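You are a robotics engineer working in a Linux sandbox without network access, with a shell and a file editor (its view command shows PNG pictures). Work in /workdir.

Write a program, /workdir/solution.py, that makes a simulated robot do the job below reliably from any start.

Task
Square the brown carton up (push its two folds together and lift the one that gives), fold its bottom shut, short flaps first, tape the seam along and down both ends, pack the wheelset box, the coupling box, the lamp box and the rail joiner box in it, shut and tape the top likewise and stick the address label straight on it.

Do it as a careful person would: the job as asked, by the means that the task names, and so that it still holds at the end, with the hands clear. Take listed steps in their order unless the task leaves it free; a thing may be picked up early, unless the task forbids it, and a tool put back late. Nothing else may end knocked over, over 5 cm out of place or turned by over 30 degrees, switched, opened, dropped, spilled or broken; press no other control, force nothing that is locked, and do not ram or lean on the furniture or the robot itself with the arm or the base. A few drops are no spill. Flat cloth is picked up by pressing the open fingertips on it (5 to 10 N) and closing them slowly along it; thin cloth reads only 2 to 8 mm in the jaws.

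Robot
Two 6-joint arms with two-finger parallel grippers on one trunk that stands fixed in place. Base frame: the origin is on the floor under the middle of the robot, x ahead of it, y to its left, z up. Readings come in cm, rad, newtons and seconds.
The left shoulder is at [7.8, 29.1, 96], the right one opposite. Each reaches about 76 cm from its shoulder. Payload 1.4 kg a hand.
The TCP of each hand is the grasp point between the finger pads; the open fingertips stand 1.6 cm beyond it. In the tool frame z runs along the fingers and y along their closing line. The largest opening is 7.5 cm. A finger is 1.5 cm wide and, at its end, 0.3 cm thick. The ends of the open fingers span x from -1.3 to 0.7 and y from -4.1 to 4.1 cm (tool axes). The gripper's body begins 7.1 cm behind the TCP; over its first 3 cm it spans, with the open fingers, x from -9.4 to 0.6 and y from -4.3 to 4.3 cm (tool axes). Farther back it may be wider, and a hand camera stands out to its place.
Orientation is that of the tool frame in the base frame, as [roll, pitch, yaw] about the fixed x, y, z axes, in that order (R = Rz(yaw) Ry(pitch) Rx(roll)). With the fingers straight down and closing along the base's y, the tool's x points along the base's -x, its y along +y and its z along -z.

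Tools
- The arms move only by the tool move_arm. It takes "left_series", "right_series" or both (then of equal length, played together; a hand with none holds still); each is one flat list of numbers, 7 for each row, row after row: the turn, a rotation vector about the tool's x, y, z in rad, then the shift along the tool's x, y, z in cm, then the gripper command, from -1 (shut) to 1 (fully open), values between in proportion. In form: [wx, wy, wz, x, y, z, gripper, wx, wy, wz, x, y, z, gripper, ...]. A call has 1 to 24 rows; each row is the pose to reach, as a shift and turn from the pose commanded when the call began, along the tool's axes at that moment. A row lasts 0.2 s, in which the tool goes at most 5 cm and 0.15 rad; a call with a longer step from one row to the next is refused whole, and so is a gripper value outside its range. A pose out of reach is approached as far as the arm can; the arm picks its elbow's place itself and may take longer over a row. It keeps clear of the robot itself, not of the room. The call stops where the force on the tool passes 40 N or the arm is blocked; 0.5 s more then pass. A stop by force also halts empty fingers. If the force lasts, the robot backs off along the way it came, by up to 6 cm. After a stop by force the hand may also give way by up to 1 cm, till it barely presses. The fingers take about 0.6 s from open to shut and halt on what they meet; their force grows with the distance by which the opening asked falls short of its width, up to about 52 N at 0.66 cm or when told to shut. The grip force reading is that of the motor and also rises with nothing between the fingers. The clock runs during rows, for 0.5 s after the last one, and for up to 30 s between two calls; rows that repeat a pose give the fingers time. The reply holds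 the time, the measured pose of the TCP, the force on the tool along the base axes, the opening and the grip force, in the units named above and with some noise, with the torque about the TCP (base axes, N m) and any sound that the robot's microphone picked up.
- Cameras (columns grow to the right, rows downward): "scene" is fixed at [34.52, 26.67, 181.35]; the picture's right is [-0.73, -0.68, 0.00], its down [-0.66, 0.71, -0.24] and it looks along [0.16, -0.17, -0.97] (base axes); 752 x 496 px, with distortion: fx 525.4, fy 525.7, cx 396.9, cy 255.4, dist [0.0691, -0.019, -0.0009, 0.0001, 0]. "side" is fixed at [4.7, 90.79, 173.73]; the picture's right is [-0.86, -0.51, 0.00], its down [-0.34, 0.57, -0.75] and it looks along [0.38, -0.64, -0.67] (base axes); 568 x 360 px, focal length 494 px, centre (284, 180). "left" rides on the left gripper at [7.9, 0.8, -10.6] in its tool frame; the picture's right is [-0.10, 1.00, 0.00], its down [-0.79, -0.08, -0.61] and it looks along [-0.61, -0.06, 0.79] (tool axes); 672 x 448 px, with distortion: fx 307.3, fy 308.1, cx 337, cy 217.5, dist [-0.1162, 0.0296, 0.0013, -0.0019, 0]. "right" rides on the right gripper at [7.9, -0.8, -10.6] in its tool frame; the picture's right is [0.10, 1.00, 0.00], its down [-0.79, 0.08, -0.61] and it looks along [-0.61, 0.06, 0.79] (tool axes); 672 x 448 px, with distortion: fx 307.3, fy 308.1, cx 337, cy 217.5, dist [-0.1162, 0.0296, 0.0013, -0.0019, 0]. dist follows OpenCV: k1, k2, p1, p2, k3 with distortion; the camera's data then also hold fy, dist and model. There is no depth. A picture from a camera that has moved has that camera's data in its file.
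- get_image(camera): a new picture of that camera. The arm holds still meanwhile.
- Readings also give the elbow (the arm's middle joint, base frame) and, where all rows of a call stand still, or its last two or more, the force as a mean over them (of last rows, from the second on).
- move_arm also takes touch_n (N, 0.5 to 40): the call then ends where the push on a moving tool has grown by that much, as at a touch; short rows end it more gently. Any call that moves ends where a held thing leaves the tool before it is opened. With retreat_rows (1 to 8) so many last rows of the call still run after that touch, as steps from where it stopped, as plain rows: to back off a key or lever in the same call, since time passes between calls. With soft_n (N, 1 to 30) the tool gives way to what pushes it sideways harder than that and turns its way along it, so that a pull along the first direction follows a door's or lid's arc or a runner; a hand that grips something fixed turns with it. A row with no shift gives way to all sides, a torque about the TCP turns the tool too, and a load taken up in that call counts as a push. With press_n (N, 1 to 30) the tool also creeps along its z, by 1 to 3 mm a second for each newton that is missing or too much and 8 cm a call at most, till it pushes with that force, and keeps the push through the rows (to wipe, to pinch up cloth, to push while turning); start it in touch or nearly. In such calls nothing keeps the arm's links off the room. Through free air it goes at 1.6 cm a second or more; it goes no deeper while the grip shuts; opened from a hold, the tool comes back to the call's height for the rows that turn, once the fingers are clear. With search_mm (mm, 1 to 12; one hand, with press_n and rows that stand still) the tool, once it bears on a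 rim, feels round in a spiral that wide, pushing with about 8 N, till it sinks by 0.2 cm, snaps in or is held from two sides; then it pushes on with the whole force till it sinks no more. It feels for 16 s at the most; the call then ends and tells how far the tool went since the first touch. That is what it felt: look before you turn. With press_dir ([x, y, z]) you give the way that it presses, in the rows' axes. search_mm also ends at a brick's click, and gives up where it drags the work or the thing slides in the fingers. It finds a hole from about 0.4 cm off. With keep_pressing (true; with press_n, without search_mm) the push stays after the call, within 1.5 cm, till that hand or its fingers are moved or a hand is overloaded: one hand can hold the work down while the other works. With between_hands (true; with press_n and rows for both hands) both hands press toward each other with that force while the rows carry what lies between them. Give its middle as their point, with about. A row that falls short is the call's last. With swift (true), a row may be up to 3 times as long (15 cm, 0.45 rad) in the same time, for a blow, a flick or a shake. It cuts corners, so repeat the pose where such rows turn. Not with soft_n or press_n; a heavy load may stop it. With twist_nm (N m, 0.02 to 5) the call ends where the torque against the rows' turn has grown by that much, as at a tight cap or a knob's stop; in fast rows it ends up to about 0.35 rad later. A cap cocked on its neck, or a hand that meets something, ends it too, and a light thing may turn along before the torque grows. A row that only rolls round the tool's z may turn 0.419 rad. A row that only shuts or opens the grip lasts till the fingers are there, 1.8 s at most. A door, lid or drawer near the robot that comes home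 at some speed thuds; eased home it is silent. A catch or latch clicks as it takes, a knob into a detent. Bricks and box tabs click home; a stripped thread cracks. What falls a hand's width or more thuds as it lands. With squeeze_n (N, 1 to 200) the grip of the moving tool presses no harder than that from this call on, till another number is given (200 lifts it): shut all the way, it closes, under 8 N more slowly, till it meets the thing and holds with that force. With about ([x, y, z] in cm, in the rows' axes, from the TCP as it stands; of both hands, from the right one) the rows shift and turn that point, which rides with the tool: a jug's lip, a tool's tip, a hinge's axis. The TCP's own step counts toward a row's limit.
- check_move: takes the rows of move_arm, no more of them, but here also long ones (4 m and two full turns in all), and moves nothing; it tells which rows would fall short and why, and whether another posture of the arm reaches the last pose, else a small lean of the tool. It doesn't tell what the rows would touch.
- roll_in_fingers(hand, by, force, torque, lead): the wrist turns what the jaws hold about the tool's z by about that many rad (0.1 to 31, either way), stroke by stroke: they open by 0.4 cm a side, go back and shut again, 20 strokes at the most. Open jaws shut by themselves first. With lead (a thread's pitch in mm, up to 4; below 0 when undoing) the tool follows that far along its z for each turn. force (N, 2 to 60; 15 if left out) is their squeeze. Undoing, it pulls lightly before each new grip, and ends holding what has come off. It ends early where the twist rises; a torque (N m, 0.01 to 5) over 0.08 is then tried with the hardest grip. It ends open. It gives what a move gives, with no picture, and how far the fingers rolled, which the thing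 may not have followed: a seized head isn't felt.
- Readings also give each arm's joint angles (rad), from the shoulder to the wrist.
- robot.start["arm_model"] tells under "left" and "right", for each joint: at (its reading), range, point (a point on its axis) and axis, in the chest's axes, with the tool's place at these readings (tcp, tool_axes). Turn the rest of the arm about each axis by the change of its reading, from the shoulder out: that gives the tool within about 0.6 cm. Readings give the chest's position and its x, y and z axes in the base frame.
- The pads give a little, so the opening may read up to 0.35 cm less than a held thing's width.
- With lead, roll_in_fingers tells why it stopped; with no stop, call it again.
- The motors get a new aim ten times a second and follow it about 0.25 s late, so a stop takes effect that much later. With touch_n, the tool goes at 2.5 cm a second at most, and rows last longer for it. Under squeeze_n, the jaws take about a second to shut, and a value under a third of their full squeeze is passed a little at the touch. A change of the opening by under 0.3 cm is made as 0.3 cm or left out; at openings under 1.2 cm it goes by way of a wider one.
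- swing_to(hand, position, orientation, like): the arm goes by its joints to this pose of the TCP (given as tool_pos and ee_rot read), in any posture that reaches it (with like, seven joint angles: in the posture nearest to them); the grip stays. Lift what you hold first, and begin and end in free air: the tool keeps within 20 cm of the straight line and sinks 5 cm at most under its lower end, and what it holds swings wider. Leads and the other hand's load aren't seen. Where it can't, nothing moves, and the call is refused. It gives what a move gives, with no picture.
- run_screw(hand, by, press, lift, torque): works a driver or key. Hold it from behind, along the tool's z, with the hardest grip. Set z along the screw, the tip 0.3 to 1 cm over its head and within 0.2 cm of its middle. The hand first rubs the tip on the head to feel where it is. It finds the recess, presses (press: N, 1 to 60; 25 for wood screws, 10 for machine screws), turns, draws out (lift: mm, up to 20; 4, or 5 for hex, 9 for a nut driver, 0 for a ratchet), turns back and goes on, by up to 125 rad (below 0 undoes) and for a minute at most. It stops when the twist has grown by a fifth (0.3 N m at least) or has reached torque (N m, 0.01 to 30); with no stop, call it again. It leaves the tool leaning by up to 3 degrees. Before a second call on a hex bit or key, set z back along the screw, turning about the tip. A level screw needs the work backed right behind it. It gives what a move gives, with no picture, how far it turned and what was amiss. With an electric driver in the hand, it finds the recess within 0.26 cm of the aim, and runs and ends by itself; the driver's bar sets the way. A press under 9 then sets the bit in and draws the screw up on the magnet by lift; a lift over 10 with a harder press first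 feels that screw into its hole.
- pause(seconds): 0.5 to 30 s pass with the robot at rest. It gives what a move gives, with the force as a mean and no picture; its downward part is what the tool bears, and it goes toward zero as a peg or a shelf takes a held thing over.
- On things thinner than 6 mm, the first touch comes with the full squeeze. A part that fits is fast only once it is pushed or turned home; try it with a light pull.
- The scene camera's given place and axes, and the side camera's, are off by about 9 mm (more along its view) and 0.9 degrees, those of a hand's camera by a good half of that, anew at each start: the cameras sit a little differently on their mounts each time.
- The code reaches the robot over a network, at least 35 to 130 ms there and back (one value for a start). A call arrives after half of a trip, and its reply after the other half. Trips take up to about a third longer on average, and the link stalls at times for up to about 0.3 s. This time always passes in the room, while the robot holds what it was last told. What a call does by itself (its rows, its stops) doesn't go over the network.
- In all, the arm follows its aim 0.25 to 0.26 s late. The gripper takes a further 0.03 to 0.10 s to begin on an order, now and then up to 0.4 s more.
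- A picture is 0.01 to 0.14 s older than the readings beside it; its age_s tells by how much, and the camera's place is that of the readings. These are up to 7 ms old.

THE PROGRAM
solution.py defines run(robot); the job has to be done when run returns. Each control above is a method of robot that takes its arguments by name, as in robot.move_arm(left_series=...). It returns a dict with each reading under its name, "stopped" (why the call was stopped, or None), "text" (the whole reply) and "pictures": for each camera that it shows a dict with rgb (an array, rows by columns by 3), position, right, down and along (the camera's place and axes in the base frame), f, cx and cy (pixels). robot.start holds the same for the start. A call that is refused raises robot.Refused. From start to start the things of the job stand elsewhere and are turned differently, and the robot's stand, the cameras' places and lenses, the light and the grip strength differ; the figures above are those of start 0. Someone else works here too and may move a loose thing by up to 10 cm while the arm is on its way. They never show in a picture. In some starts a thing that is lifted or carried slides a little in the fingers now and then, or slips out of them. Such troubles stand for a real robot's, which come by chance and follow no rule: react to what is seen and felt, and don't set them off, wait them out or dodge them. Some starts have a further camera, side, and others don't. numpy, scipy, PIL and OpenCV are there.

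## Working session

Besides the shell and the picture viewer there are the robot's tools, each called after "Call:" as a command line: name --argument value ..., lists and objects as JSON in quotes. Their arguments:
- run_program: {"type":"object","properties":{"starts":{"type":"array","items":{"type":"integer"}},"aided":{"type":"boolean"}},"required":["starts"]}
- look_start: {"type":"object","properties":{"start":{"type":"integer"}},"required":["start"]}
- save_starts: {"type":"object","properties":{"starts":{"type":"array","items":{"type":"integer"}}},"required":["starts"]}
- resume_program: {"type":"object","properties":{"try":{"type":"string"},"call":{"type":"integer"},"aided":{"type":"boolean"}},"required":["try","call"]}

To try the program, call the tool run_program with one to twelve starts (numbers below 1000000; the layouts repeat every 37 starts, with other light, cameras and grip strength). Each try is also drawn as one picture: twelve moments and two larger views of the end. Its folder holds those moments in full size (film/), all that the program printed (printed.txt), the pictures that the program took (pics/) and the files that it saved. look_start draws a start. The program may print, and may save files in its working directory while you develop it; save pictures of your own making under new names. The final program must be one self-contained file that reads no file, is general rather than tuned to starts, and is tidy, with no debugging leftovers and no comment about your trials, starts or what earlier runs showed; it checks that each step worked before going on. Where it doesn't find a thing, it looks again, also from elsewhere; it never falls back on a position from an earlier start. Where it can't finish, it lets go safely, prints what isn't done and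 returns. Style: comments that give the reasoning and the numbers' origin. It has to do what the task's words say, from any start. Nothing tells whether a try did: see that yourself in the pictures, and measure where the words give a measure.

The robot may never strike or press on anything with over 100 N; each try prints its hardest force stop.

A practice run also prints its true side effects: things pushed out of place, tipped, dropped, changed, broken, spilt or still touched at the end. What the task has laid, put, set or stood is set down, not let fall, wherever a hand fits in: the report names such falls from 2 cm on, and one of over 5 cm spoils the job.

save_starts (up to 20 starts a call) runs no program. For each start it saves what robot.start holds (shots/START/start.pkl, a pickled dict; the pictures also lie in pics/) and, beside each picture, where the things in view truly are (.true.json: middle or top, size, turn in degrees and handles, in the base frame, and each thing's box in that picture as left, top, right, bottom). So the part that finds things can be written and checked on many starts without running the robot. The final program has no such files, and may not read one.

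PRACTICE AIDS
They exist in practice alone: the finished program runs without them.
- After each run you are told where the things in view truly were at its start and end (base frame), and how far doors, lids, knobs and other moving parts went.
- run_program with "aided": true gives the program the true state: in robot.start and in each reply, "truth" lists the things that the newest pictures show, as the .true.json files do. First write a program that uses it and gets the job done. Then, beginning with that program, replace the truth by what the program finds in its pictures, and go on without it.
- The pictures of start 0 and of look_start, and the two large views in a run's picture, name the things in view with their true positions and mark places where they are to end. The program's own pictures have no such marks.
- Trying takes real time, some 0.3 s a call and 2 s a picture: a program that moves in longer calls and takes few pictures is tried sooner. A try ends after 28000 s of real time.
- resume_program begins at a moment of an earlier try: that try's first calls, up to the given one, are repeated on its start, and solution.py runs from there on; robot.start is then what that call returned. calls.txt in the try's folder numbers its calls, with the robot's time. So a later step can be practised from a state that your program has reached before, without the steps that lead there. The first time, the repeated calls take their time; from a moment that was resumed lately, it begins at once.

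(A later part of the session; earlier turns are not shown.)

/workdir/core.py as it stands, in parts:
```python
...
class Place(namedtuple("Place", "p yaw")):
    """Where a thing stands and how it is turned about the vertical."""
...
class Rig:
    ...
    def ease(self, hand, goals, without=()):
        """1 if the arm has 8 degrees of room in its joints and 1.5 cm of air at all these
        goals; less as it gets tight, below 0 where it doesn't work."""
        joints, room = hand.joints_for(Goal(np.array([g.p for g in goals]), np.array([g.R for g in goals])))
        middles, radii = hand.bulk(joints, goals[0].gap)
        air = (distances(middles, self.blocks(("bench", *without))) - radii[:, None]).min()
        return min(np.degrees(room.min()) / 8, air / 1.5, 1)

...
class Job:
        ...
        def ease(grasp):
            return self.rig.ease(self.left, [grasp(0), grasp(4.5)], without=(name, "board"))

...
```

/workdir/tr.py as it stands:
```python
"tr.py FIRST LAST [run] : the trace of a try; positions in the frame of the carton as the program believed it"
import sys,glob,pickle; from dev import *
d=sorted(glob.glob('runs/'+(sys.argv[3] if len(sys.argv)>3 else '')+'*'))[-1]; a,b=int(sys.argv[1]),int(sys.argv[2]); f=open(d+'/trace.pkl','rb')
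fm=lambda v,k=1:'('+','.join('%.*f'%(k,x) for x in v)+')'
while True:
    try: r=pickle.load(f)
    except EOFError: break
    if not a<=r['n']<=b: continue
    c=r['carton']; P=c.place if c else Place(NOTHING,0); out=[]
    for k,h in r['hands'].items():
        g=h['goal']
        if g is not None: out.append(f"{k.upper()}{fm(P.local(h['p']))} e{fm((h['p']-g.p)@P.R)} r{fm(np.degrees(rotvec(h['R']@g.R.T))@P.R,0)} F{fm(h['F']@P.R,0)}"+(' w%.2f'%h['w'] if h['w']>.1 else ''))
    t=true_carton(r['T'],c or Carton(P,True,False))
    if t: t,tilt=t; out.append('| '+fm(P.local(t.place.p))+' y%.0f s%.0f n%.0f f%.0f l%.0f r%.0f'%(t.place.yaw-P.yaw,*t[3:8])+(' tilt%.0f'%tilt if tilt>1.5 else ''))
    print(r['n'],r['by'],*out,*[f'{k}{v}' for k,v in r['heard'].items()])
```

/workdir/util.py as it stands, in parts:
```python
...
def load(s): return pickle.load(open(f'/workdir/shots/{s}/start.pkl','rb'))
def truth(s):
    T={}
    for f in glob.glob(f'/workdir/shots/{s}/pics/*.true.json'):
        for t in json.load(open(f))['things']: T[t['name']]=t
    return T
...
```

```bash
cd /workdir && grep -v "^  File\|^    \(return\|self\|raise\|job\|try\|rig\|\^\|~\)" runs/081_start7/log.txt | sed -n '11,40p' | cut -c1-150; python3 tr.py 100 135 081_start7 | grep -v travel | cut -c1-200
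```

```text
[2] call 37 t74 square the carton up
    flat carton [49.8 20.1] -8 err [ 0.2 -0.1]
    flat carton [49.  18.3] -4 err [ 0.2 -0.1]
    flat carton [48.8 19.2] -2 err [ 0.2 -0.1]
    flat carton [48.3 17.7] 1 err [ 0.2 -0.1]
    121 true [48.2 19.2 87.6] 1 s2 n0 f0 l0 rnan tilt 0 | err [0.2 0.1] -0 s-2
[3] call 122 t263 stand the carton bottom up
    142 true [52.8 13.2 91.9] -6 s1 n-1 fnan l0 rnan tilt 0 | err [0.2 0.1] 1 s+1
[4] call 143 t321 fold the short flaps of the bottom
    158 true [47.8 14.1 91.9] -23 s8 n-1 fnan l0 rnan tilt 0 | err [0.1 0.2] 0
    168 true [45.3  8.9 91.9] -25 s-3 n-1 fnan l21 rnan tilt 0 | err [0.6 0.4] 1 s+1 l+4 r+nan
Once more, since a short flap stands up again.
   snag at call 168
    169 true [45.3  8.9 91.9] -25 s-3 n-1 fnan l21 rnan tilt 0 | err [0.6 0.4] 1 s+1 n-4 f+nan l+4 r+nan
    184 true [47.1 14.3 91.9] -19 s-3 n-1 fnan l21 rnan tilt 0 | err [0.6 0.5] 0
    194 true [48.   5.3 91.9] -11 s-3 nnan fnan l21 rnan tilt 0 | err [0.5 0.2] 1 s+1 l+1 r+nan
Once more, since a short flap stands up again.
   snag at call 194
    195 true [48.   5.3 91.9] -11 s-3 nnan fnan l21 rnan tilt 0 | err [0.3 0.2] 1 s+1 n+nan f+nan l+1 r+nan
    210 true [47.1 14.5 91.9] -19 s-3 n0 fnan l21 rnan tilt 0 | err [0.1 0.2] 1
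    220 true [46.7  8.9 91.9] -15 s0 nnan fnan l21 rnan tilt 0 | err [0.2 0.4] 1 s-0 l+4 r+nan
Once more, since a short flap stands up again.
   snag at call 220
    221 true [46.7  8.9 91.9] -15 s0 nnan fnan l21 rnan tilt 0 | err [0.  0.3] 1 s-0 n+nan f+nan l+2 r+nan
    236 true [47.6 14.2 91.9] -20 s-3 n1 fnan l21 rnan tilt 0 | err [0.  0.2] 1
    246 true [47.4  7.7 91.8] -15 s-3 nnan fnan l21 rnan tilt 1 | err [-0.   0.1] 1 s+1 l-1 r+nan
Once more, since a short flap stands up again.
   snag at call 246
    247 true [47.4  7.7 91.8] -15 s-3 nnan fnan l21 rnan tilt 1 | err [-0.   0.1] 1 s+1 n+nan f+nan l-1 r+nan
    262 true [47.4 14.4 91.9] -19 s-3 n1 fnan l21 rnan tilt 0 | err [-0.1  0.1] 1
100 raise_wall:1556 R(48.6,-5.6,80.7) e(0.0,-0.2,-0.1) r(-1,0,0) F(-2,-2,1) | (48.2,11.9,80.6) y1 s-88 n0 f0 l0 r0
101 raise_wall:1558 L(48.0,29.8,80.0) e(-0.0,-0.2,0.0) r(-0,0,-0) F(1,3,8) R(48.6,-5.5,83.1) e(0.1,0.2,-0.1) r(0,-0,0) F(0,-3,-1) | (48.3,12.0,81.9) y1 s-88 n0 f0 l0 r0
102 raise_wall:1560 L(47.9,29.5,80.1) e(-0.2,-0.5,0.1) r(-1,0,-0) F(-2,11,10) R(48.9,-4.5,84.1) e(0.3,1.1,0.9) r(2,-1,2) F(2,-19,4) | (48.4,12.2,82.3) y2 s-75 n0 f0 l0 r0
103 raise_wall:1562 L(48.0,29.7,80.0) e(-0.0,-0.3,0.0) r(-1,0,-0) F(1,8,10) R(48.7,-4.8,83.7) e(0.2,0.8,0.5) r(2,-1,2) F(2,-12,1) | (48.3,12.2,82.2) y2 s-76 n0 f0 l0 r0
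104 raise_wall:1565 R(48.3,-3.0,88.1) e(-0.2,-0.0,-0.4) r(-1,0,1) F(-1,-12,4) | (48.2,13.1,84.4) y1 s-57 n0 f0 l0 r0
105 raise_wall:1574 R(48.1,6.9,94.6) e(-0.2,0.1,0.1) r(1,1,-0) F(-2,-5,17) | (48.1,18.2,87.8) y1 s-5 n0 f0 l0 r0
106 raise_wall:1575 L(48.0,34.0,83.0) e(0.0,0.0,-0.0) r(0,0,0) F(-0,-2,-1) | (48.1,18.4,87.6) y1 s-6 nnan f0 l0 r0
107 raise_wall:1576 R(48.2,9.7,94.8) e(-0.2,0.8,0.1) r(2,0,1) F(-3,-2,15) | (48.1,19.6,87.6) y1 s4 nnan f0 l0 r0
109 feel:512 L(0.0,-1.9,9.0) e(0.0,0.1,0.1) r(1,0,0) F(2,-1,1) | (0.2,0.0,-0.0) y0 s4 nnan f0 l0 r0
110 feel:516 L(-0.0,-1.8,8.6) e(-0.0,0.2,0.1) r(0,0,-0) F(3,-1,1) | (0.2,0.0,-0.0) y0 s4 nnan f0 l0 r0
111 feel:516 L(0.0,-2.0,8.2) e(0.0,0.0,0.1) r(0,-0,0) F(-2,0,0) | (0.2,0.0,-0.0) y0 s4 nnan f0 l0 r0
112 feel:516 L(0.0,-1.9,7.9) e(0.0,0.1,0.2) r(0,-0,-0) F(1,0,4) | (0.2,0.0,-0.0) y1 s4 nnan f0 l0 r0
113 feel:516 L(0.0,-2.1,7.8) e(0.0,-0.1,0.5) r(-1,-0,-0) F(-1,2,10) | (0.2,-0.0,-0.0) y0 s4 nnan f0 l0 r0
114 feel:519 L(-0.0,-2.0,7.8) e(-0.0,-0.0,0.0) r(0,0,0) F(1,1,7) | (0.2,-0.0,-0.0) y0 s4 nnan f0 l0 r0
115 lean_over:1597 R(0.3,-14.0,8.3) e(0.0,-0.2,-0.3) r(-0,0,-0) F(-2,-2,-0) | (0.2,-0.1,-0.0) y1 s4 nnan f0 l0 r0
116 lean_over:1598 L(0.1,7.7,3.6) e(0.1,-0.4,0.5) r(-2,0,-0) F(-2,-1,5) | (0.2,4.6,-2.1) y0 s45 nnan f0 l0 r0
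118 lean_over:1600 L(0.1,-2.6,11.3) e(0.1,0.0,0.1) r(-0,-0,-0) F(-1,-0,-1) | (0.3,-0.4,-0.0) y0 s2 nnan f0 l0 r0
127 together:1704 L(-9.4,10.6,-4.6) e(-0.1,-0.1,-0.1) r(-0,0,0) F(-2,1,0) w4.54 R(-9.3,-10.7,-4.2) e(-0.1,-0.1,0.3) r(0,-0,-0) F(-0,-1,0) w4.48 | (1.0,-0.3,0.0) y-4 s-3 n0 f0 l0 r0
128 grip_card:1725 L(-9.3,10.7,-4.5) e(-0.0,0.0,-0.0) r(0,1,0) F(-0,-0,1) w0.24 | (1.4,-0.5,0.0) y-2 s-1 n0 f-0 l1 r0
129 grip_card:1725 R(-9.4,-10.7,-4.2) e(-0.1,-0.0,0.3) r(0,0,-0) F(-0,-1,1) w0.27 | (1.4,-0.4,0.0) y-2 s-0 n0 f-0 l1 r-2
130 together:1704 L(-9.8,5.7,10.3) e(0.2,0.2,0.1) r(0,-0,-0) F(-1,1,-0) w0.24 R(-10.1,-15.7,10.2) e(0.2,0.1,-0.0) r(0,-1,-0) F(-1,-3,-2) w0.27 | (0.9,-5.5,6.0) y-3 s0 n0 f-0 l1 r-2 tilt44
131 stand_up:1713 L(-9.8,5.7,10.3) e(0.2,0.1,0.1) r(0,-0,-0) F(-2,0,0) w2.05 | (0.8,-5.5,6.0) y-3 s0 n0 f-0 l1 r-2 tilt44
132 together:1704 L(-6.1,5.4,14.2) e(-0.0,-0.0,0.1) r(-0,0,0) F(2,0,2) w2.05 | (0.8,-5.5,6.0) y-3 s1 n0 f-0 l1 r-2 tilt45
133 grip_card:1725 L(-6.1,5.5,14.2) e(-0.0,0.0,0.1) r(-0,0,0) F(-1,-0,0) w0.24 | (0.8,-5.5,6.0) y-3 s1 n0 f-0 l2 r-2 tilt45
134 stand_up:1713 R(-10.2,-15.8,10.2) e(0.1,0.0,-0.0) r(0,-1,-0) F(-0,-0,0) w1.97 | (0.7,-5.5,5.9) y-4 s1 n0 f-0 l2 r-2 tilt45
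135 together:1704 R(-6.5,-15.9,14.1) e(-0.1,0.0,0.0) r(0,0,-0) F(0,-0,1) w1.97 | (0.7,-5.6,5.9) y-4 s1 n0 f-0 l2 r-2 tilt45
```

```bash
cd /workdir && python3 tr.py 125 127 081_start7 | cut -c1-220;  python3 tr.py 136 167 081_start7 | grep -v "feel:516" | cut -c1-220; echo; grep -n "call" runs/081_start20/log.txt | sed -n 4,8p
```

```text
125 travel:531 R(-14.3,-10.7,-1.6) e(-0.3,0.0,0.2) r(-0,0,-0) F(-1,-1,-1) w4.48 | (-0.2,-0.1,0.0) y0 s2 n0 f0 l0 r0
127 together:1704 L(-9.4,10.6,-4.6) e(-0.1,-0.1,-0.1) r(-0,0,0) F(-2,1,0) w4.54 R(-9.3,-10.7,-4.2) e(-0.1,-0.1,0.3) r(0,-0,-0) F(-0,-1,0) w4.48 | (1.0,-0.3,0.0) y-4 s-3 n0 f0 l0 r0
136 grip_card:1725 R(-6.5,-15.9,14.1) e(-0.1,0.0,0.0) r(0,0,-0) F(-0,0,0) w0.27 | (0.7,-5.6,5.9) y-4 s2 n0 f-0 l2 r-2 tilt45
137 together:1704 L(2.7,5.1,15.4) e(2.0,-0.2,1.7) r(-1,-6,0) F(1,1,17) w0.24 R(1.2,-16.1,14.9) e(0.8,-0.1,1.2) r(1,-3,-1) F(-1,-2,7) w0.24 | (2.4,-5.6,4.6) y-7 s5 n0 f-0 l0 r-1 tilt83
138 together:1704 L(1.3,10.7,9.6) e(0.3,0.1,0.2) r(0,-1,-0) F(-0,-1,0) w3.02 R(1.2,-10.8,9.8) e(0.2,-0.1,0.3) r(0,-1,-0) F(-0,0,1) w2.94 | (5.3,-0.5,0.1) y-4 s2 n0 f-0 l0 r-1
139 stand_up:1719 L(-1.4,10.6,15.2) e(-0.0,-0.0,0.2) r(0,-0,-0) F(-4,-0,-2) w3.02 R(-3.5,-10.7,13.3) e(-0.1,-0.0,-0.2) r(-0,-0,0) F(1,-1,-1) w2.94 | (4.8,-0.9,0.0) y-6 s1 n-1 f-0 l0 r-1
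140 travel:531 L(-19.3,41.1,8.3) e(-0.3,0.1,0.1) r(0,0,0) F(1,1,1) w3.02 | (4.8,-0.9,0.0) y-6 s1 n-1 f-0 l0 r-1
141 travel:531 R(-18.8,-69.1,8.0) e(0.2,-0.1,-0.1) r(0,-0,0) F(1,-2,1) w2.94 | (4.8,-0.8,0.0) y-6 s1 n-1 fnan l0 rnan
144 travel:531 L(0.7,14.2,0.2) e(0.1,-0.0,0.2) r(0,0,0) F(1,0,1) | (-0.2,-0.1,0.1) y-1 s1 n-1 f-0 l0 rnan
145 travel:531 R(0.7,-14.1,0.1) e(-0.0,-0.0,0.1) r(-0,-0,-0) F(2,1,-1) | (-0.2,-0.1,0.1) y-1 s1 n-1 f-0 l0 r-1
147 feel:512 L(0.6,12.3,0.0) e(0.1,0.1,0.0) r(0,0,0) F(2,1,-1) R(0.5,-12.0,-0.1) e(-0.2,-0.0,-0.1) r(-0,-0,0) F(-1,0,1) | (-0.2,-0.1,0.1) y-1 s1 n-1 f-0 l0 r-1
153 feel:519 L(0.6,10.7,-0.1) e(0.0,-0.2,-0.1) r(0,-0,0) F(1,7,1) R(0.6,-10.6,0.1) e(-0.1,0.0,0.1) r(0,-0,0) F(1,-6,1) | (-0.1,-0.1,0.1) y-1 s1 n-1 f-0 l0 r-1
154 carry:1660 L(-1.3,10.7,-0.1) e(0.1,0.1,-0.1) r(0,0,-0) F(3,8,-0) R(-7.4,-9.8,0.2) e(0.1,0.1,0.2) r(0,-1,0) F(0,-5,-0) | (-5.0,0.5,0.1) y-18 s8 n-1 f-0 l0 r-1
155 carry:1664 L(-0.2,14.0,0.1) e(0.0,0.0,0.1) r(0,-0,0) F(-3,-2,0) R(-8.5,-13.1,-0.2) e(0.0,0.2,-0.2) r(0,0,-0) F(2,1,-1) | (-5.2,0.4,0.1) y-18 s8 n-1 f-0 l0 r-1
156 travel:531 L(-32.9,30.8,8.3) e(0.1,-0.1,0.2) r(-0,-0,-0) F(-0,1,-0) | (-0.2,0.0,0.1) y-1 s8 n-1 f-0 lnan r-1
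157 travel:531 R(8.3,-71.0,7.9) e(0.1,0.1,-0.2) r(0,0,0) F(1,-1,-1) | (-0.2,0.0,0.1) y-1 s8 n-1 fnan l0 rnan
159 travel:531 L(-1.2,14.5,8.9) e(-0.1,0.2,-0.2) r(0,0,0) F(-2,-2,-1) | (0.0,-0.2,0.0) y0 s8 n-1 f-0 l0 r-1
160 travel:531 R(-0.2,-14.3,9.1) e(0.1,-0.2,0.1) r(0,-0,0) F(1,2,0) | (0.0,-0.2,0.1) y0 s8 n-1 f-0 l0 r-1
163 fold_short_flaps:1774 L(-1.3,8.0,0.2) e(-0.0,1.8,-0.5) r(4,0,1) F(-2,-1,-0) R(-0.8,-8.3,-0.4) e(-0.5,-2.2,-1.2) r(-5,1,1) F(0,1,2) | (1.1,-3.8,0.1) y-2 s-4 n1 fnan l25 r132
165 fold_short_flaps:1776 L(-1.1,11.2,11.1) e(0.1,0.0,0.1) r(0,0,0) F(-1,-1,-1) R(-0.4,-11.0,10.9) e(-0.2,-0.0,-0.0) r(-0,-0,-0) F(1,3,0) | (-0.8,-5.6,0.0) y-3 s-3 n-2 f-1 l21 r75
166 travel:531 L(-33.2,30.4,8.3) e(0.1,0.3,0.1) r(-0,-0,-0) F(1,2,1) | (-0.8,-5.6,0.0) y-3 s-3 n-2 f-1 l21 r75
167 travel:531 R(9.6,-71.1,8.1) e(-0.2,0.0,-0.1) r(0,0,-0) F(-1,0,-1) | (-0.3,-6.0,0.0) y-1 s-3 n-1 fnan l21 rnan

15:[3] call 75 t162 stand the carton bottom up
18:   snag at call 80
21:[4] call 106 t264 fold the short flaps of the bottom
24:[5] call 132 t325 fold the long flaps of the bottom
27:[6] call 164 t401 tape the bottom
```

```bash
cd /workdir && grep -A14 "^\[7\]" runs/081_start34/log.txt | cut -c1-150; python3 tr.py 270 350 081_start34 | grep "carry\|feel:519" | cut -c1-220;  grep -A3 "^\[7\]" runs/081_start20/log.txt | cut -c1-150;python3 tr.py 235 280 081_start20 | grep "carry\|feel:519" | cut -c1-220
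```

```text
[7] call 268 t579 turn the carton over
    285 true [47.  24.4 91.9] -14 s-0 n90 f90 l90 r90 tilt 0 | err [ 0.2 -0.2] 1
Once more, since the carton has swung back.
   snag at call 285
    286 true [47.  24.4 91.9] -14 s-0 n90 f90 l90 r90 tilt 0 | err [ 0.2 -0.2] 1 s+0 n-0 f-0 l+0 r+0
    303 true [44.8 25.1 87.6] -15 s0 n1 f1 l0 r-0 tilt 0 | err [ 0.2 -0.3] 1
    320 true [40.6 27.  87.6] -13 s0 n1 f1 l0 rnan tilt 0 | err [ 0.3 -0.3] 0
Once more, since the carton has swung back.
   snag at call 320
    321 true [40.6 27.  87.6] -13 s0 n1 f1 l0 rnan tilt 0 | err [ 0.3 -0.3] 0 s-0 n-7 f-1 l+0 r+nan
    338 true [53.1 22.8 84.7] -16 s0 n1 fnan l0 rnan tilt 0 | err [ 0.1 -0.2] -0
[8] call 339 t716 pack the wheelset box
    354 true [45.3 24.6 84.7] -18 s0 n1 f1 l0 rnan tilt 0 | err [ 0.2 -0.2] 0
    wheelset box [40.1  2.7] 41 err [ 0.4 -0.1]
    wheelset box [50.4 27.5] 73 err [ 0.2 -0.2]
278 feel:519 L(-3.4,11.2,-1.4) e(0.2,0.1,-0.3) r(1,0,0) F(0,4,0) R(-3.3,-10.6,-0.9) e(0.0,0.1,0.2) r(0,-0,0) F(-0,-5,-1) | (-0.3,0.1,0.0) y0 s-0 n90 f90 l90 r90
279 carry:1660 L(-6.0,21.3,4.2) e(-0.0,-0.1,-0.2) r(0,1,-1) F(0,2,-0) R(-5.2,-0.6,4.7) e(-0.0,-0.1,0.2) r(0,-1,0) F(-0,-5,-1) | (-2.6,10.0,2.9) y2 s-0 n90 f90 l90 r90 tilt28
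281 carry:1663 L(-4.1,21.9,-0.3) e(0.0,-0.1,-0.2) r(0,0,-0) F(-0,7,-1) R(-3.2,0.0,-0.1) e(0.0,-0.1,0.1) r(0,-0,0) F(-1,-6,0) | (-0.8,10.9,0.6) y3 s-0 n90 f90 l90 r90 tilt4
282 carry:1664 L(-4.2,25.4,-0.3) e(-0.0,-0.1,-0.2) r(0,0,-0) F(-0,-2,1) R(-3.2,-3.4,-0.3) e(-0.0,-0.0,-0.1) r(-0,0,0) F(1,1,1) | (-1.3,10.8,0.1) y4 s-0 n90 f90 l90 r90
296 feel:519 L(-3.4,11.3,-1.0) e(0.2,0.3,0.1) r(1,-0,-0) F(1,6,-0) R(-3.2,-10.5,-1.0) e(0.2,0.1,0.1) r(0,0,0) F(1,-4,0) | (-0.2,0.2,0.0) y-0 s-0 n90 f90 l90 r90
297 carry:1660 L(-3.9,11.1,4.5) e(0.1,0.2,0.0) r(1,0,0) F(-1,3,-1) R(-5.0,-10.7,4.0) e(0.0,0.0,-0.4) r(-1,0,0) F(1,-3,-2) | (-4.1,-0.3,-0.1) y-2 s-0 n90 f90 l90 r90 tilt83
299 carry:1663 L(-2.0,11.5,-0.0) e(0.1,0.1,0.1) r(0,-0,0) F(-1,2,1) R(-3.0,-10.3,-0.5) e(0.0,-0.0,-0.3) r(-1,0,0) F(-0,-7,0) | (-2.5,0.3,-4.2) y-3 s0 n90 f90 l90 r90 tilt90
300 carry:1664 L(-1.8,15.0,0.1) e(0.0,0.1,0.3) r(0,0,-0) F(-1,-3,0) R(-3.0,-13.7,-0.3) e(0.3,0.0,-0.2) r(-0,0,-0) F(1,2,-1) | (-2.5,0.3,-4.3) y-3 s-0 n90 f90 l90 r90 tilt90
313 feel:519 L(-2.8,11.3,0.1) e(0.1,0.2,0.1) r(1,-0,-0) F(0,4,0) R(-2.6,-10.6,0.1) e(0.1,0.2,0.1) r(0,-0,0) F(1,-5,1) | (-0.4,0.2,-0.0) y-1 s0 nnan f1 l0 r-0
314 carry:1660 L(-1.1,11.0,4.0) e(-0.0,0.0,-0.1) r(1,-0,-0) F(1,4,-2) R(-1.4,-10.9,3.7) e(-0.0,0.0,-0.3) r(-1,0,-0) F(-1,-5,-1) | (0.2,-0.3,1.6) y-1 s0 nnan f1 l0 r-0 tilt31
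316 carry:1663 L(1.0,11.9,0.9) e(0.2,0.5,0.3) r(1,-1,-0) F(-1,4,0) R(0.3,-9.9,2.4) e(-0.3,0.5,1.7) r(3,-1,2) F(-1,-8,4) | (1.9,0.8,1.2) y-1 s0 nnan fnan l0 r-0 tilt35
317 carry:1664 L(1.0,14.9,1.0) e(0.0,-0.0,0.3) r(1,0,-0) F(-1,-3,1) R(0.6,-14.0,0.5) e(0.1,-0.0,-0.2) r(-0,0,-0) F(1,1,-0) | (-4.9,1.0,0.0) y2 s0 nnan fnan l0 r-0
331 feel:519 L(-2.9,11.1,-0.4) e(0.0,0.0,-0.4) r(1,-1,-0) F(-0,6,-1) R(-2.8,-10.7,-0.1) e(-0.1,-0.1,-0.1) r(0,0,0) F(1,-2,0) | (-0.3,0.0,-0.0) y-0 s0 nnan f1 l0 r-0
332 carry:1660 L(3.8,9.8,3.8) e(-0.1,-0.1,-0.3) r(1,-0,0) F(-0,3,1) R(2.6,-12.0,3.5) e(-0.1,-0.2,-0.5) r(-1,0,-0) F(-1,-4,-1) | (5.1,-1.4,1.5) y-3 s0 nnan f1 l0 r-0 tilt35
334 carry:1663 L(6.0,10.6,0.4) e(0.1,0.3,-0.3) r(2,-1,-0) F(0,5,-0) R(4.5,-11.1,2.4) e(-0.2,0.3,1.7) r(4,-1,1) F(-1,-7,4) | (6.8,-0.5,1.1) y-4 s0 n1 fnan l0 r-0 tilt42
335 carry:1664 L(5.9,13.8,0.4) e(-0.2,-0.0,-0.2) r(1,0,0) F(-1,-2,0) R(4.3,-15.1,0.2) e(-0.2,-0.2,-0.4) r(-0,0,-0) F(1,1,-0) | (12.8,-1.1,-2.9) y-4 s-0 nnan f1 l0 r-0 tilt90
349 feel:519 L(0.5,11.0,-0.2) e(0.0,-0.1,-0.2) r(1,0,-0) F(2,10,-1) R(0.6,-10.7,0.0) e(-0.1,-0.0,0.0) r(0,-0,0) F(0,-6,-2) | (-0.1,-0.0,-0.0) y0 s0 nnan fnan l0 r-0
350 carry:1660 L(-7.9,10.9,-0.4) e(-0.0,-0.2,-0.4) r(1,0,0) F(1,9,-0) R(-7.7,-10.9,0.0) e(-0.1,-0.2,0.0) r(0,-0,0) F(1,-6,0) | (-8.0,-0.2,-0.0) y-2 s0 nnan fnan l0 r-0
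[7] call 230 t528 turn the carton over
    247 true [45.3 25.1 87.6] -14 s0 n1 f2 l0 r-0 tilt 0 | err [ 0.3 -0.3] -0
    263 true [52.3 23.6 84.7] -13 s0 n1 fnan l0 rnan tilt 0 | err [ 0.1 -0.1] 0
[8] call 264 t597 pack the wheelset box
240 feel:519 L(-3.3,11.4,-1.4) e(0.3,0.2,-0.3) r(1,0,1) F(2,7,-1) R(-3.2,-10.6,-1.0) e(0.1,0.1,0.1) r(0,-0,0) F(1,-5,-0) | (-0.3,0.2,0.1) y-0 s-0 n90 f90 l90 r90
241 carry:1660 L(-6.0,21.4,4.2) e(0.1,0.0,-0.3) r(1,0,0) F(-0,4,-1) R(-5.6,-0.6,4.0) e(0.1,-0.0,-0.4) r(-1,-0,-0) F(-1,-7,1) | (-5.8,10.2,-0.2) y3 s0 n90 f90 l90 r90 tilt93
243 carry:1663 L(-4.4,21.9,-0.2) e(-0.1,-0.1,-0.1) r(1,1,0) F(-1,2,0) R(-3.8,-0.1,-0.4) e(-0.0,-0.1,-0.3) r(-1,0,-1) F(-2,-6,0) | (-3.7,10.8,-4.2) y2 s0 n90 f90 l90 r90 tilt90
244 carry:1664 L(-4.4,25.4,-0.2) e(-0.1,-0.1,-0.1) r(0,0,0) F(-1,-2,0) R(-3.7,-3.4,-0.4) e(0.1,0.1,-0.2) r(-0,0,-0) F(1,1,-1) | (-3.7,10.8,-4.3) y2 s0 n90 f90 l90 r90 tilt90
256 feel:519 L(-2.9,11.3,-0.1) e(0.1,0.1,-0.1) r(1,-0,0) F(0,4,0) R(-2.7,-10.7,0.1) e(-0.0,0.2,0.1) r(0,-0,0) F(1,-3,0) | (-0.3,0.2,-0.0) y0 s0 nnan f2 l0 r-0
257 carry:1660 L(-1.4,10.7,3.8) e(-0.1,-0.2,-0.2) r(-0,0,0) F(-1,4,-1) R(-1.7,-11.3,3.6) e(0.1,-0.1,-0.4) r(-0,-0,-0) F(1,-3,-1) | (0.2,-0.4,1.4) y0 s0 nnan f2 l0 r-0 tilt37
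259 carry:1663 L(0.9,11.5,0.7) e(0.3,0.1,0.1) r(1,-1,0) F(-1,4,1) R(0.5,-10.4,2.4) e(0.3,0.4,1.7) r(3,-2,0) F(-0,-6,3) | (2.3,0.5,0.8) y-1 s0 n1 fnan l0 r-0 tilt49
260 carry:1664 L(0.7,14.8,0.5) e(0.1,-0.0,-0.2) r(0,0,0) F(-1,-3,0) R(0.2,-14.1,0.5) e(0.1,0.1,-0.2) r(-0,0,-0) F(1,2,-0) | (6.8,0.5,-2.9) y2 s0 n1 fnan l0 r-0 tilt90
273 feel:519 L(0.4,11.0,-0.1) e(-0.0,-0.2,-0.1) r(0,0,0) F(1,8,0) R(0.7,-10.6,0.2) e(0.0,0.2,0.2) r(1,-1,0) F(-0,-7,-0) | (-0.1,0.1,-0.0) y1 s0 nnan fnan l0 r-0
274 carry:1660 L(-6.0,11.0,-0.3) e(0.0,-0.1,-0.3) r(1,0,-0) F(1,9,-1) R(-6.5,-10.7,0.3) e(0.5,0.2,0.3) r(1,-1,-1) F(2,-5,-1) | (-6.8,0.1,-0.0) y-2 s0 nnan fnan l0 r-0
275 carry:1664 L(-6.0,14.6,-0.0) e(-0.2,-0.0,-0.0) r(0,1,0) F(-1,-2,-0) R(-7.2,-14.3,-0.2) e(0.0,0.1,-0.2) r(0,0,-0) F(1,1,-2) | (-6.9,-0.0,-0.0) y-2 s0 nnan fnan l0 r-0
```

```bash
cd /workdir && cat > t_su.py <<'EOF'
import util; from dev import *
rig=Rig(type('R',(),{'start':util.load(31)}))
rig.obstacles={"trunk": [Block(vec(0, 0, 66), LEVEL, vec(15.8, 45, 20)),*[Block(vec(4, y, 90), LEVEL, vec(8, 4, 12)) for y in (-30, 30)]]}
def g(hand,P,tilt,out,across=-4.5): return Goal(P.at(2.6-OPEN-out,hand.side*MID_Y,across),P.R@aim(0,tilt),gap=4.5)
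for yaw in(-9,-4,0,4):
  for y in(17,20,23,26,30,34):
    print(yaw,y,end=': ')
    for x in(48.5,50,51.5,53):
        P=Place(vec(x,y,87.6),yaw); print(' |',*['%4.1f@%d'%max((rig.ease(h,[g(h,P,t,o) for o in(0,3.5)]),t) for t in(72,68,64,61)) for h in rig.hands],end='')
    print()
EOF
python3 t_su.py; cat > t_lay.py <<'EOF'
import util,numpy as np
for n in range(37):
    T=util.truth(n); f=lambda k:'%s %3.0f'%(np.round(T[k]['centre'][:2]).astype(int),T[k]['yaw']+90) if k in T else '?'
    print(n,'board',f('spares board'),'lab',f('address label'),'leaf',f('leaflet'),end=' | ' if n%2==0 else '\n')
EOF
python3 t_lay.py
```

```text
-9 17:  |  0.5@61  0.5@72 |  0.9@61  1.0@72 |  1.0@61  1.0@72 |  1.0@68  1.0@72
-9 20:  |  0.7@61  0.5@72 |  1.0@61  1.0@72 |  1.0@64  1.0@72 |  1.0@68  1.0@72
-9 23:  |  1.0@61  0.5@72 |  1.0@64  1.0@72 |  1.0@68  1.0@72 |  1.0@72  1.0@72
-9 26:  |  1.0@64  0.5@72 |  1.0@68  1.0@72 |  1.0@72  1.0@72 |  1.0@72  1.0@72
-9 30:  |  1.0@72 -0.8@72 |  1.0@72 -0.7@72 |  1.0@72 -0.7@72 |  1.0@72 -0.6@72
-9 34:  |  1.0@72 -3.3@72 |  1.0@72 -3.2@72 |  1.0@72 -3.1@72 |  1.0@72 -3.0@72
-4 17:  |  0.1@61  1.0@72 |  0.5@61  1.0@72 |  0.9@61  1.0@72 |  1.0@64  1.0@72
-4 20:  |  0.1@61  1.0@72 |  0.6@61  1.0@72 |  1.0@61  1.0@72 |  1.0@64  1.0@72
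-4 23:  |  0.3@61  1.0@72 |  0.8@61  1.0@72 |  1.0@61  1.0@72 |  1.0@64  1.0@72
-4 26:  |  0.8@61  1.0@72 |  1.0@61  1.0@72 |  1.0@64  1.0@72 |  1.0@72  1.0@72
-4 30:  |  1.0@64  1.0@72 |  1.0@68  1.0@72 |  1.0@72  1.0@72 |  1.0@72  1.0@72
-4 34:  |  1.0@72 -0.7@72 |  1.0@72 -0.7@72 |  1.0@72 -0.8@72 |  1.0@72 -0.9@72
0 17:  | -0.4@61  1.0@72 |  0.4@61  1.0@72 |  0.8@61  1.0@72 |  1.0@61  1.0@72
0 20:  | -0.5@61  1.0@72 |  0.3@61  1.0@72 |  0.7@61  1.0@72 |  1.0@61  1.0@72
0 23:  | -0.4@61  1.0@72 |  0.4@61  1.0@72 |  0.8@61  1.0@72 |  1.0@61  1.0@72
0 26:  | -0.1@61  1.0@72 |  0.7@61  1.0@72 |  1.0@61  1.0@72 |  1.0@64  1.0@72
0 30:  |  0.9@61  1.0@72 |  1.0@61  1.0@72 |  1.0@64  1.0@72 |  1.0@72  1.0@72
0 34:  |  1.0@68  0.9@72 |  1.0@72  0.7@72 |  1.0@72  0.5@72 |  1.0@72  0.3@72
4 17:  | -0.7@61  1.0@72 |  0.2@61  1.0@72 |  0.7@61  1.0@72 |  1.0@61  1.0@72
4 20:  | -0.9@61  1.0@72 |  0.1@61  1.0@72 |  0.5@61  1.0@72 |  0.9@61  1.0@72
4 23:  | -0.9@61  1.0@72 |  0.1@61  1.0@72 |  0.6@61  1.0@72 |  1.0@61  1.0@72
4 26:  | -0.7@61  1.0@72 |  0.2@61  1.0@72 |  0.7@61  1.0@72 |  1.0@61  1.0@72
4 30:  | -0.0@61  1.0@72 |  0.8@61  1.0@72 |  1.0@61  1.0@72 |  1.0@64  1.0@72
4 34:  |  0.7@64  1.0@72 |  1.0@64  1.0@72 |  1.0@68  1.0@72 |  1.0@72  1.0@72
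0 board [ 62 -13]  -2 lab [ 73 -13]  -2 leaf ? | 1 board [ 51 -18]   0 lab [ 62 -18]   0 leaf ?
2 board [ 57 -18]  -2 lab [ 68 -18]  -2 leaf ? | 3 board [ 61 -13] 165 lab [ 50 -10] 165 leaf ?
4 board ? lab [ 72 -22]   0 leaf ? | 5 board [ 51 -28]   0 lab [ 62 -28]   0 leaf ?
6 board [ 56 -18]   0 lab [ 67 -18]   0 leaf ? | 7 board ? lab [ 74 -23]   0 leaf ?
8 board ? lab [ 72 -22]   0 leaf ? | 9 board [ 59 -18] 168 lab [ 48 -15] 168 leaf ?
10 board [ 63 -12]  -1 lab [ 74 -13]  -1 leaf ? | 11 board ? lab [ 67 -22]   0 leaf ?
12 board ? lab [ 72 -22]   0 leaf ? | 13 board [ 56 -18]   0 lab [ 67 -18]   0 leaf ?
14 board [ 58 -12]   1 lab [ 69 -12]   1 leaf ? | 15 board [ 56 -18]   0 lab [ 67 -18]   0 leaf ?
16 board [ 56 -12]   0 lab [ 67 -12]   0 leaf ? | 17 board ? lab [ 67 -18]   0 leaf ?
18 board [ 56 -12]   0 lab [ 67 -12]   0 leaf ? | 19 board [ 64 -18] -17 lab [ 74 -21] -17 leaf ?
20 board ? lab [ 68 -29]  -3 leaf ? | 21 board [62 -8]  -3 lab [73 -9]  -3 leaf ?
22 board ? lab [ 70 -18]  -1 leaf ? | 23 board [ 56 -12]   0 lab [ 67 -12]   0 leaf ?
24 board ? lab [ 62 -28]   0 leaf ? | 25 board ? lab [ 74 -28]   0 leaf ?
26 board [ 56 -28]   0 lab [ 67 -28]   0 leaf ? | 27 board [ 56 -18]   0 lab [ 67 -18]   0 leaf ?
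28 board [ 61 -12]   0 lab [ 72 -12]   0 leaf ? | 29 board ? lab [ 67 -22]   0 leaf ?
30 board ? lab [ 62 -18]   0 leaf ? | 31 board [ 56 -18]   0 lab [ 67 -18]   0 leaf ?
32 board ? lab [ 62 -22]   0 leaf ? | 33 board [ 56 -12]   0 lab [ 67 -12]   0 leaf ?
34 board ? lab [ 67 -18]   0 leaf ? | 35 board ? lab [ 62 -22]   0 leaf ?
36 board [ 56 -12]   0 lab [ 67 -12]   0 leaf ? | 
```

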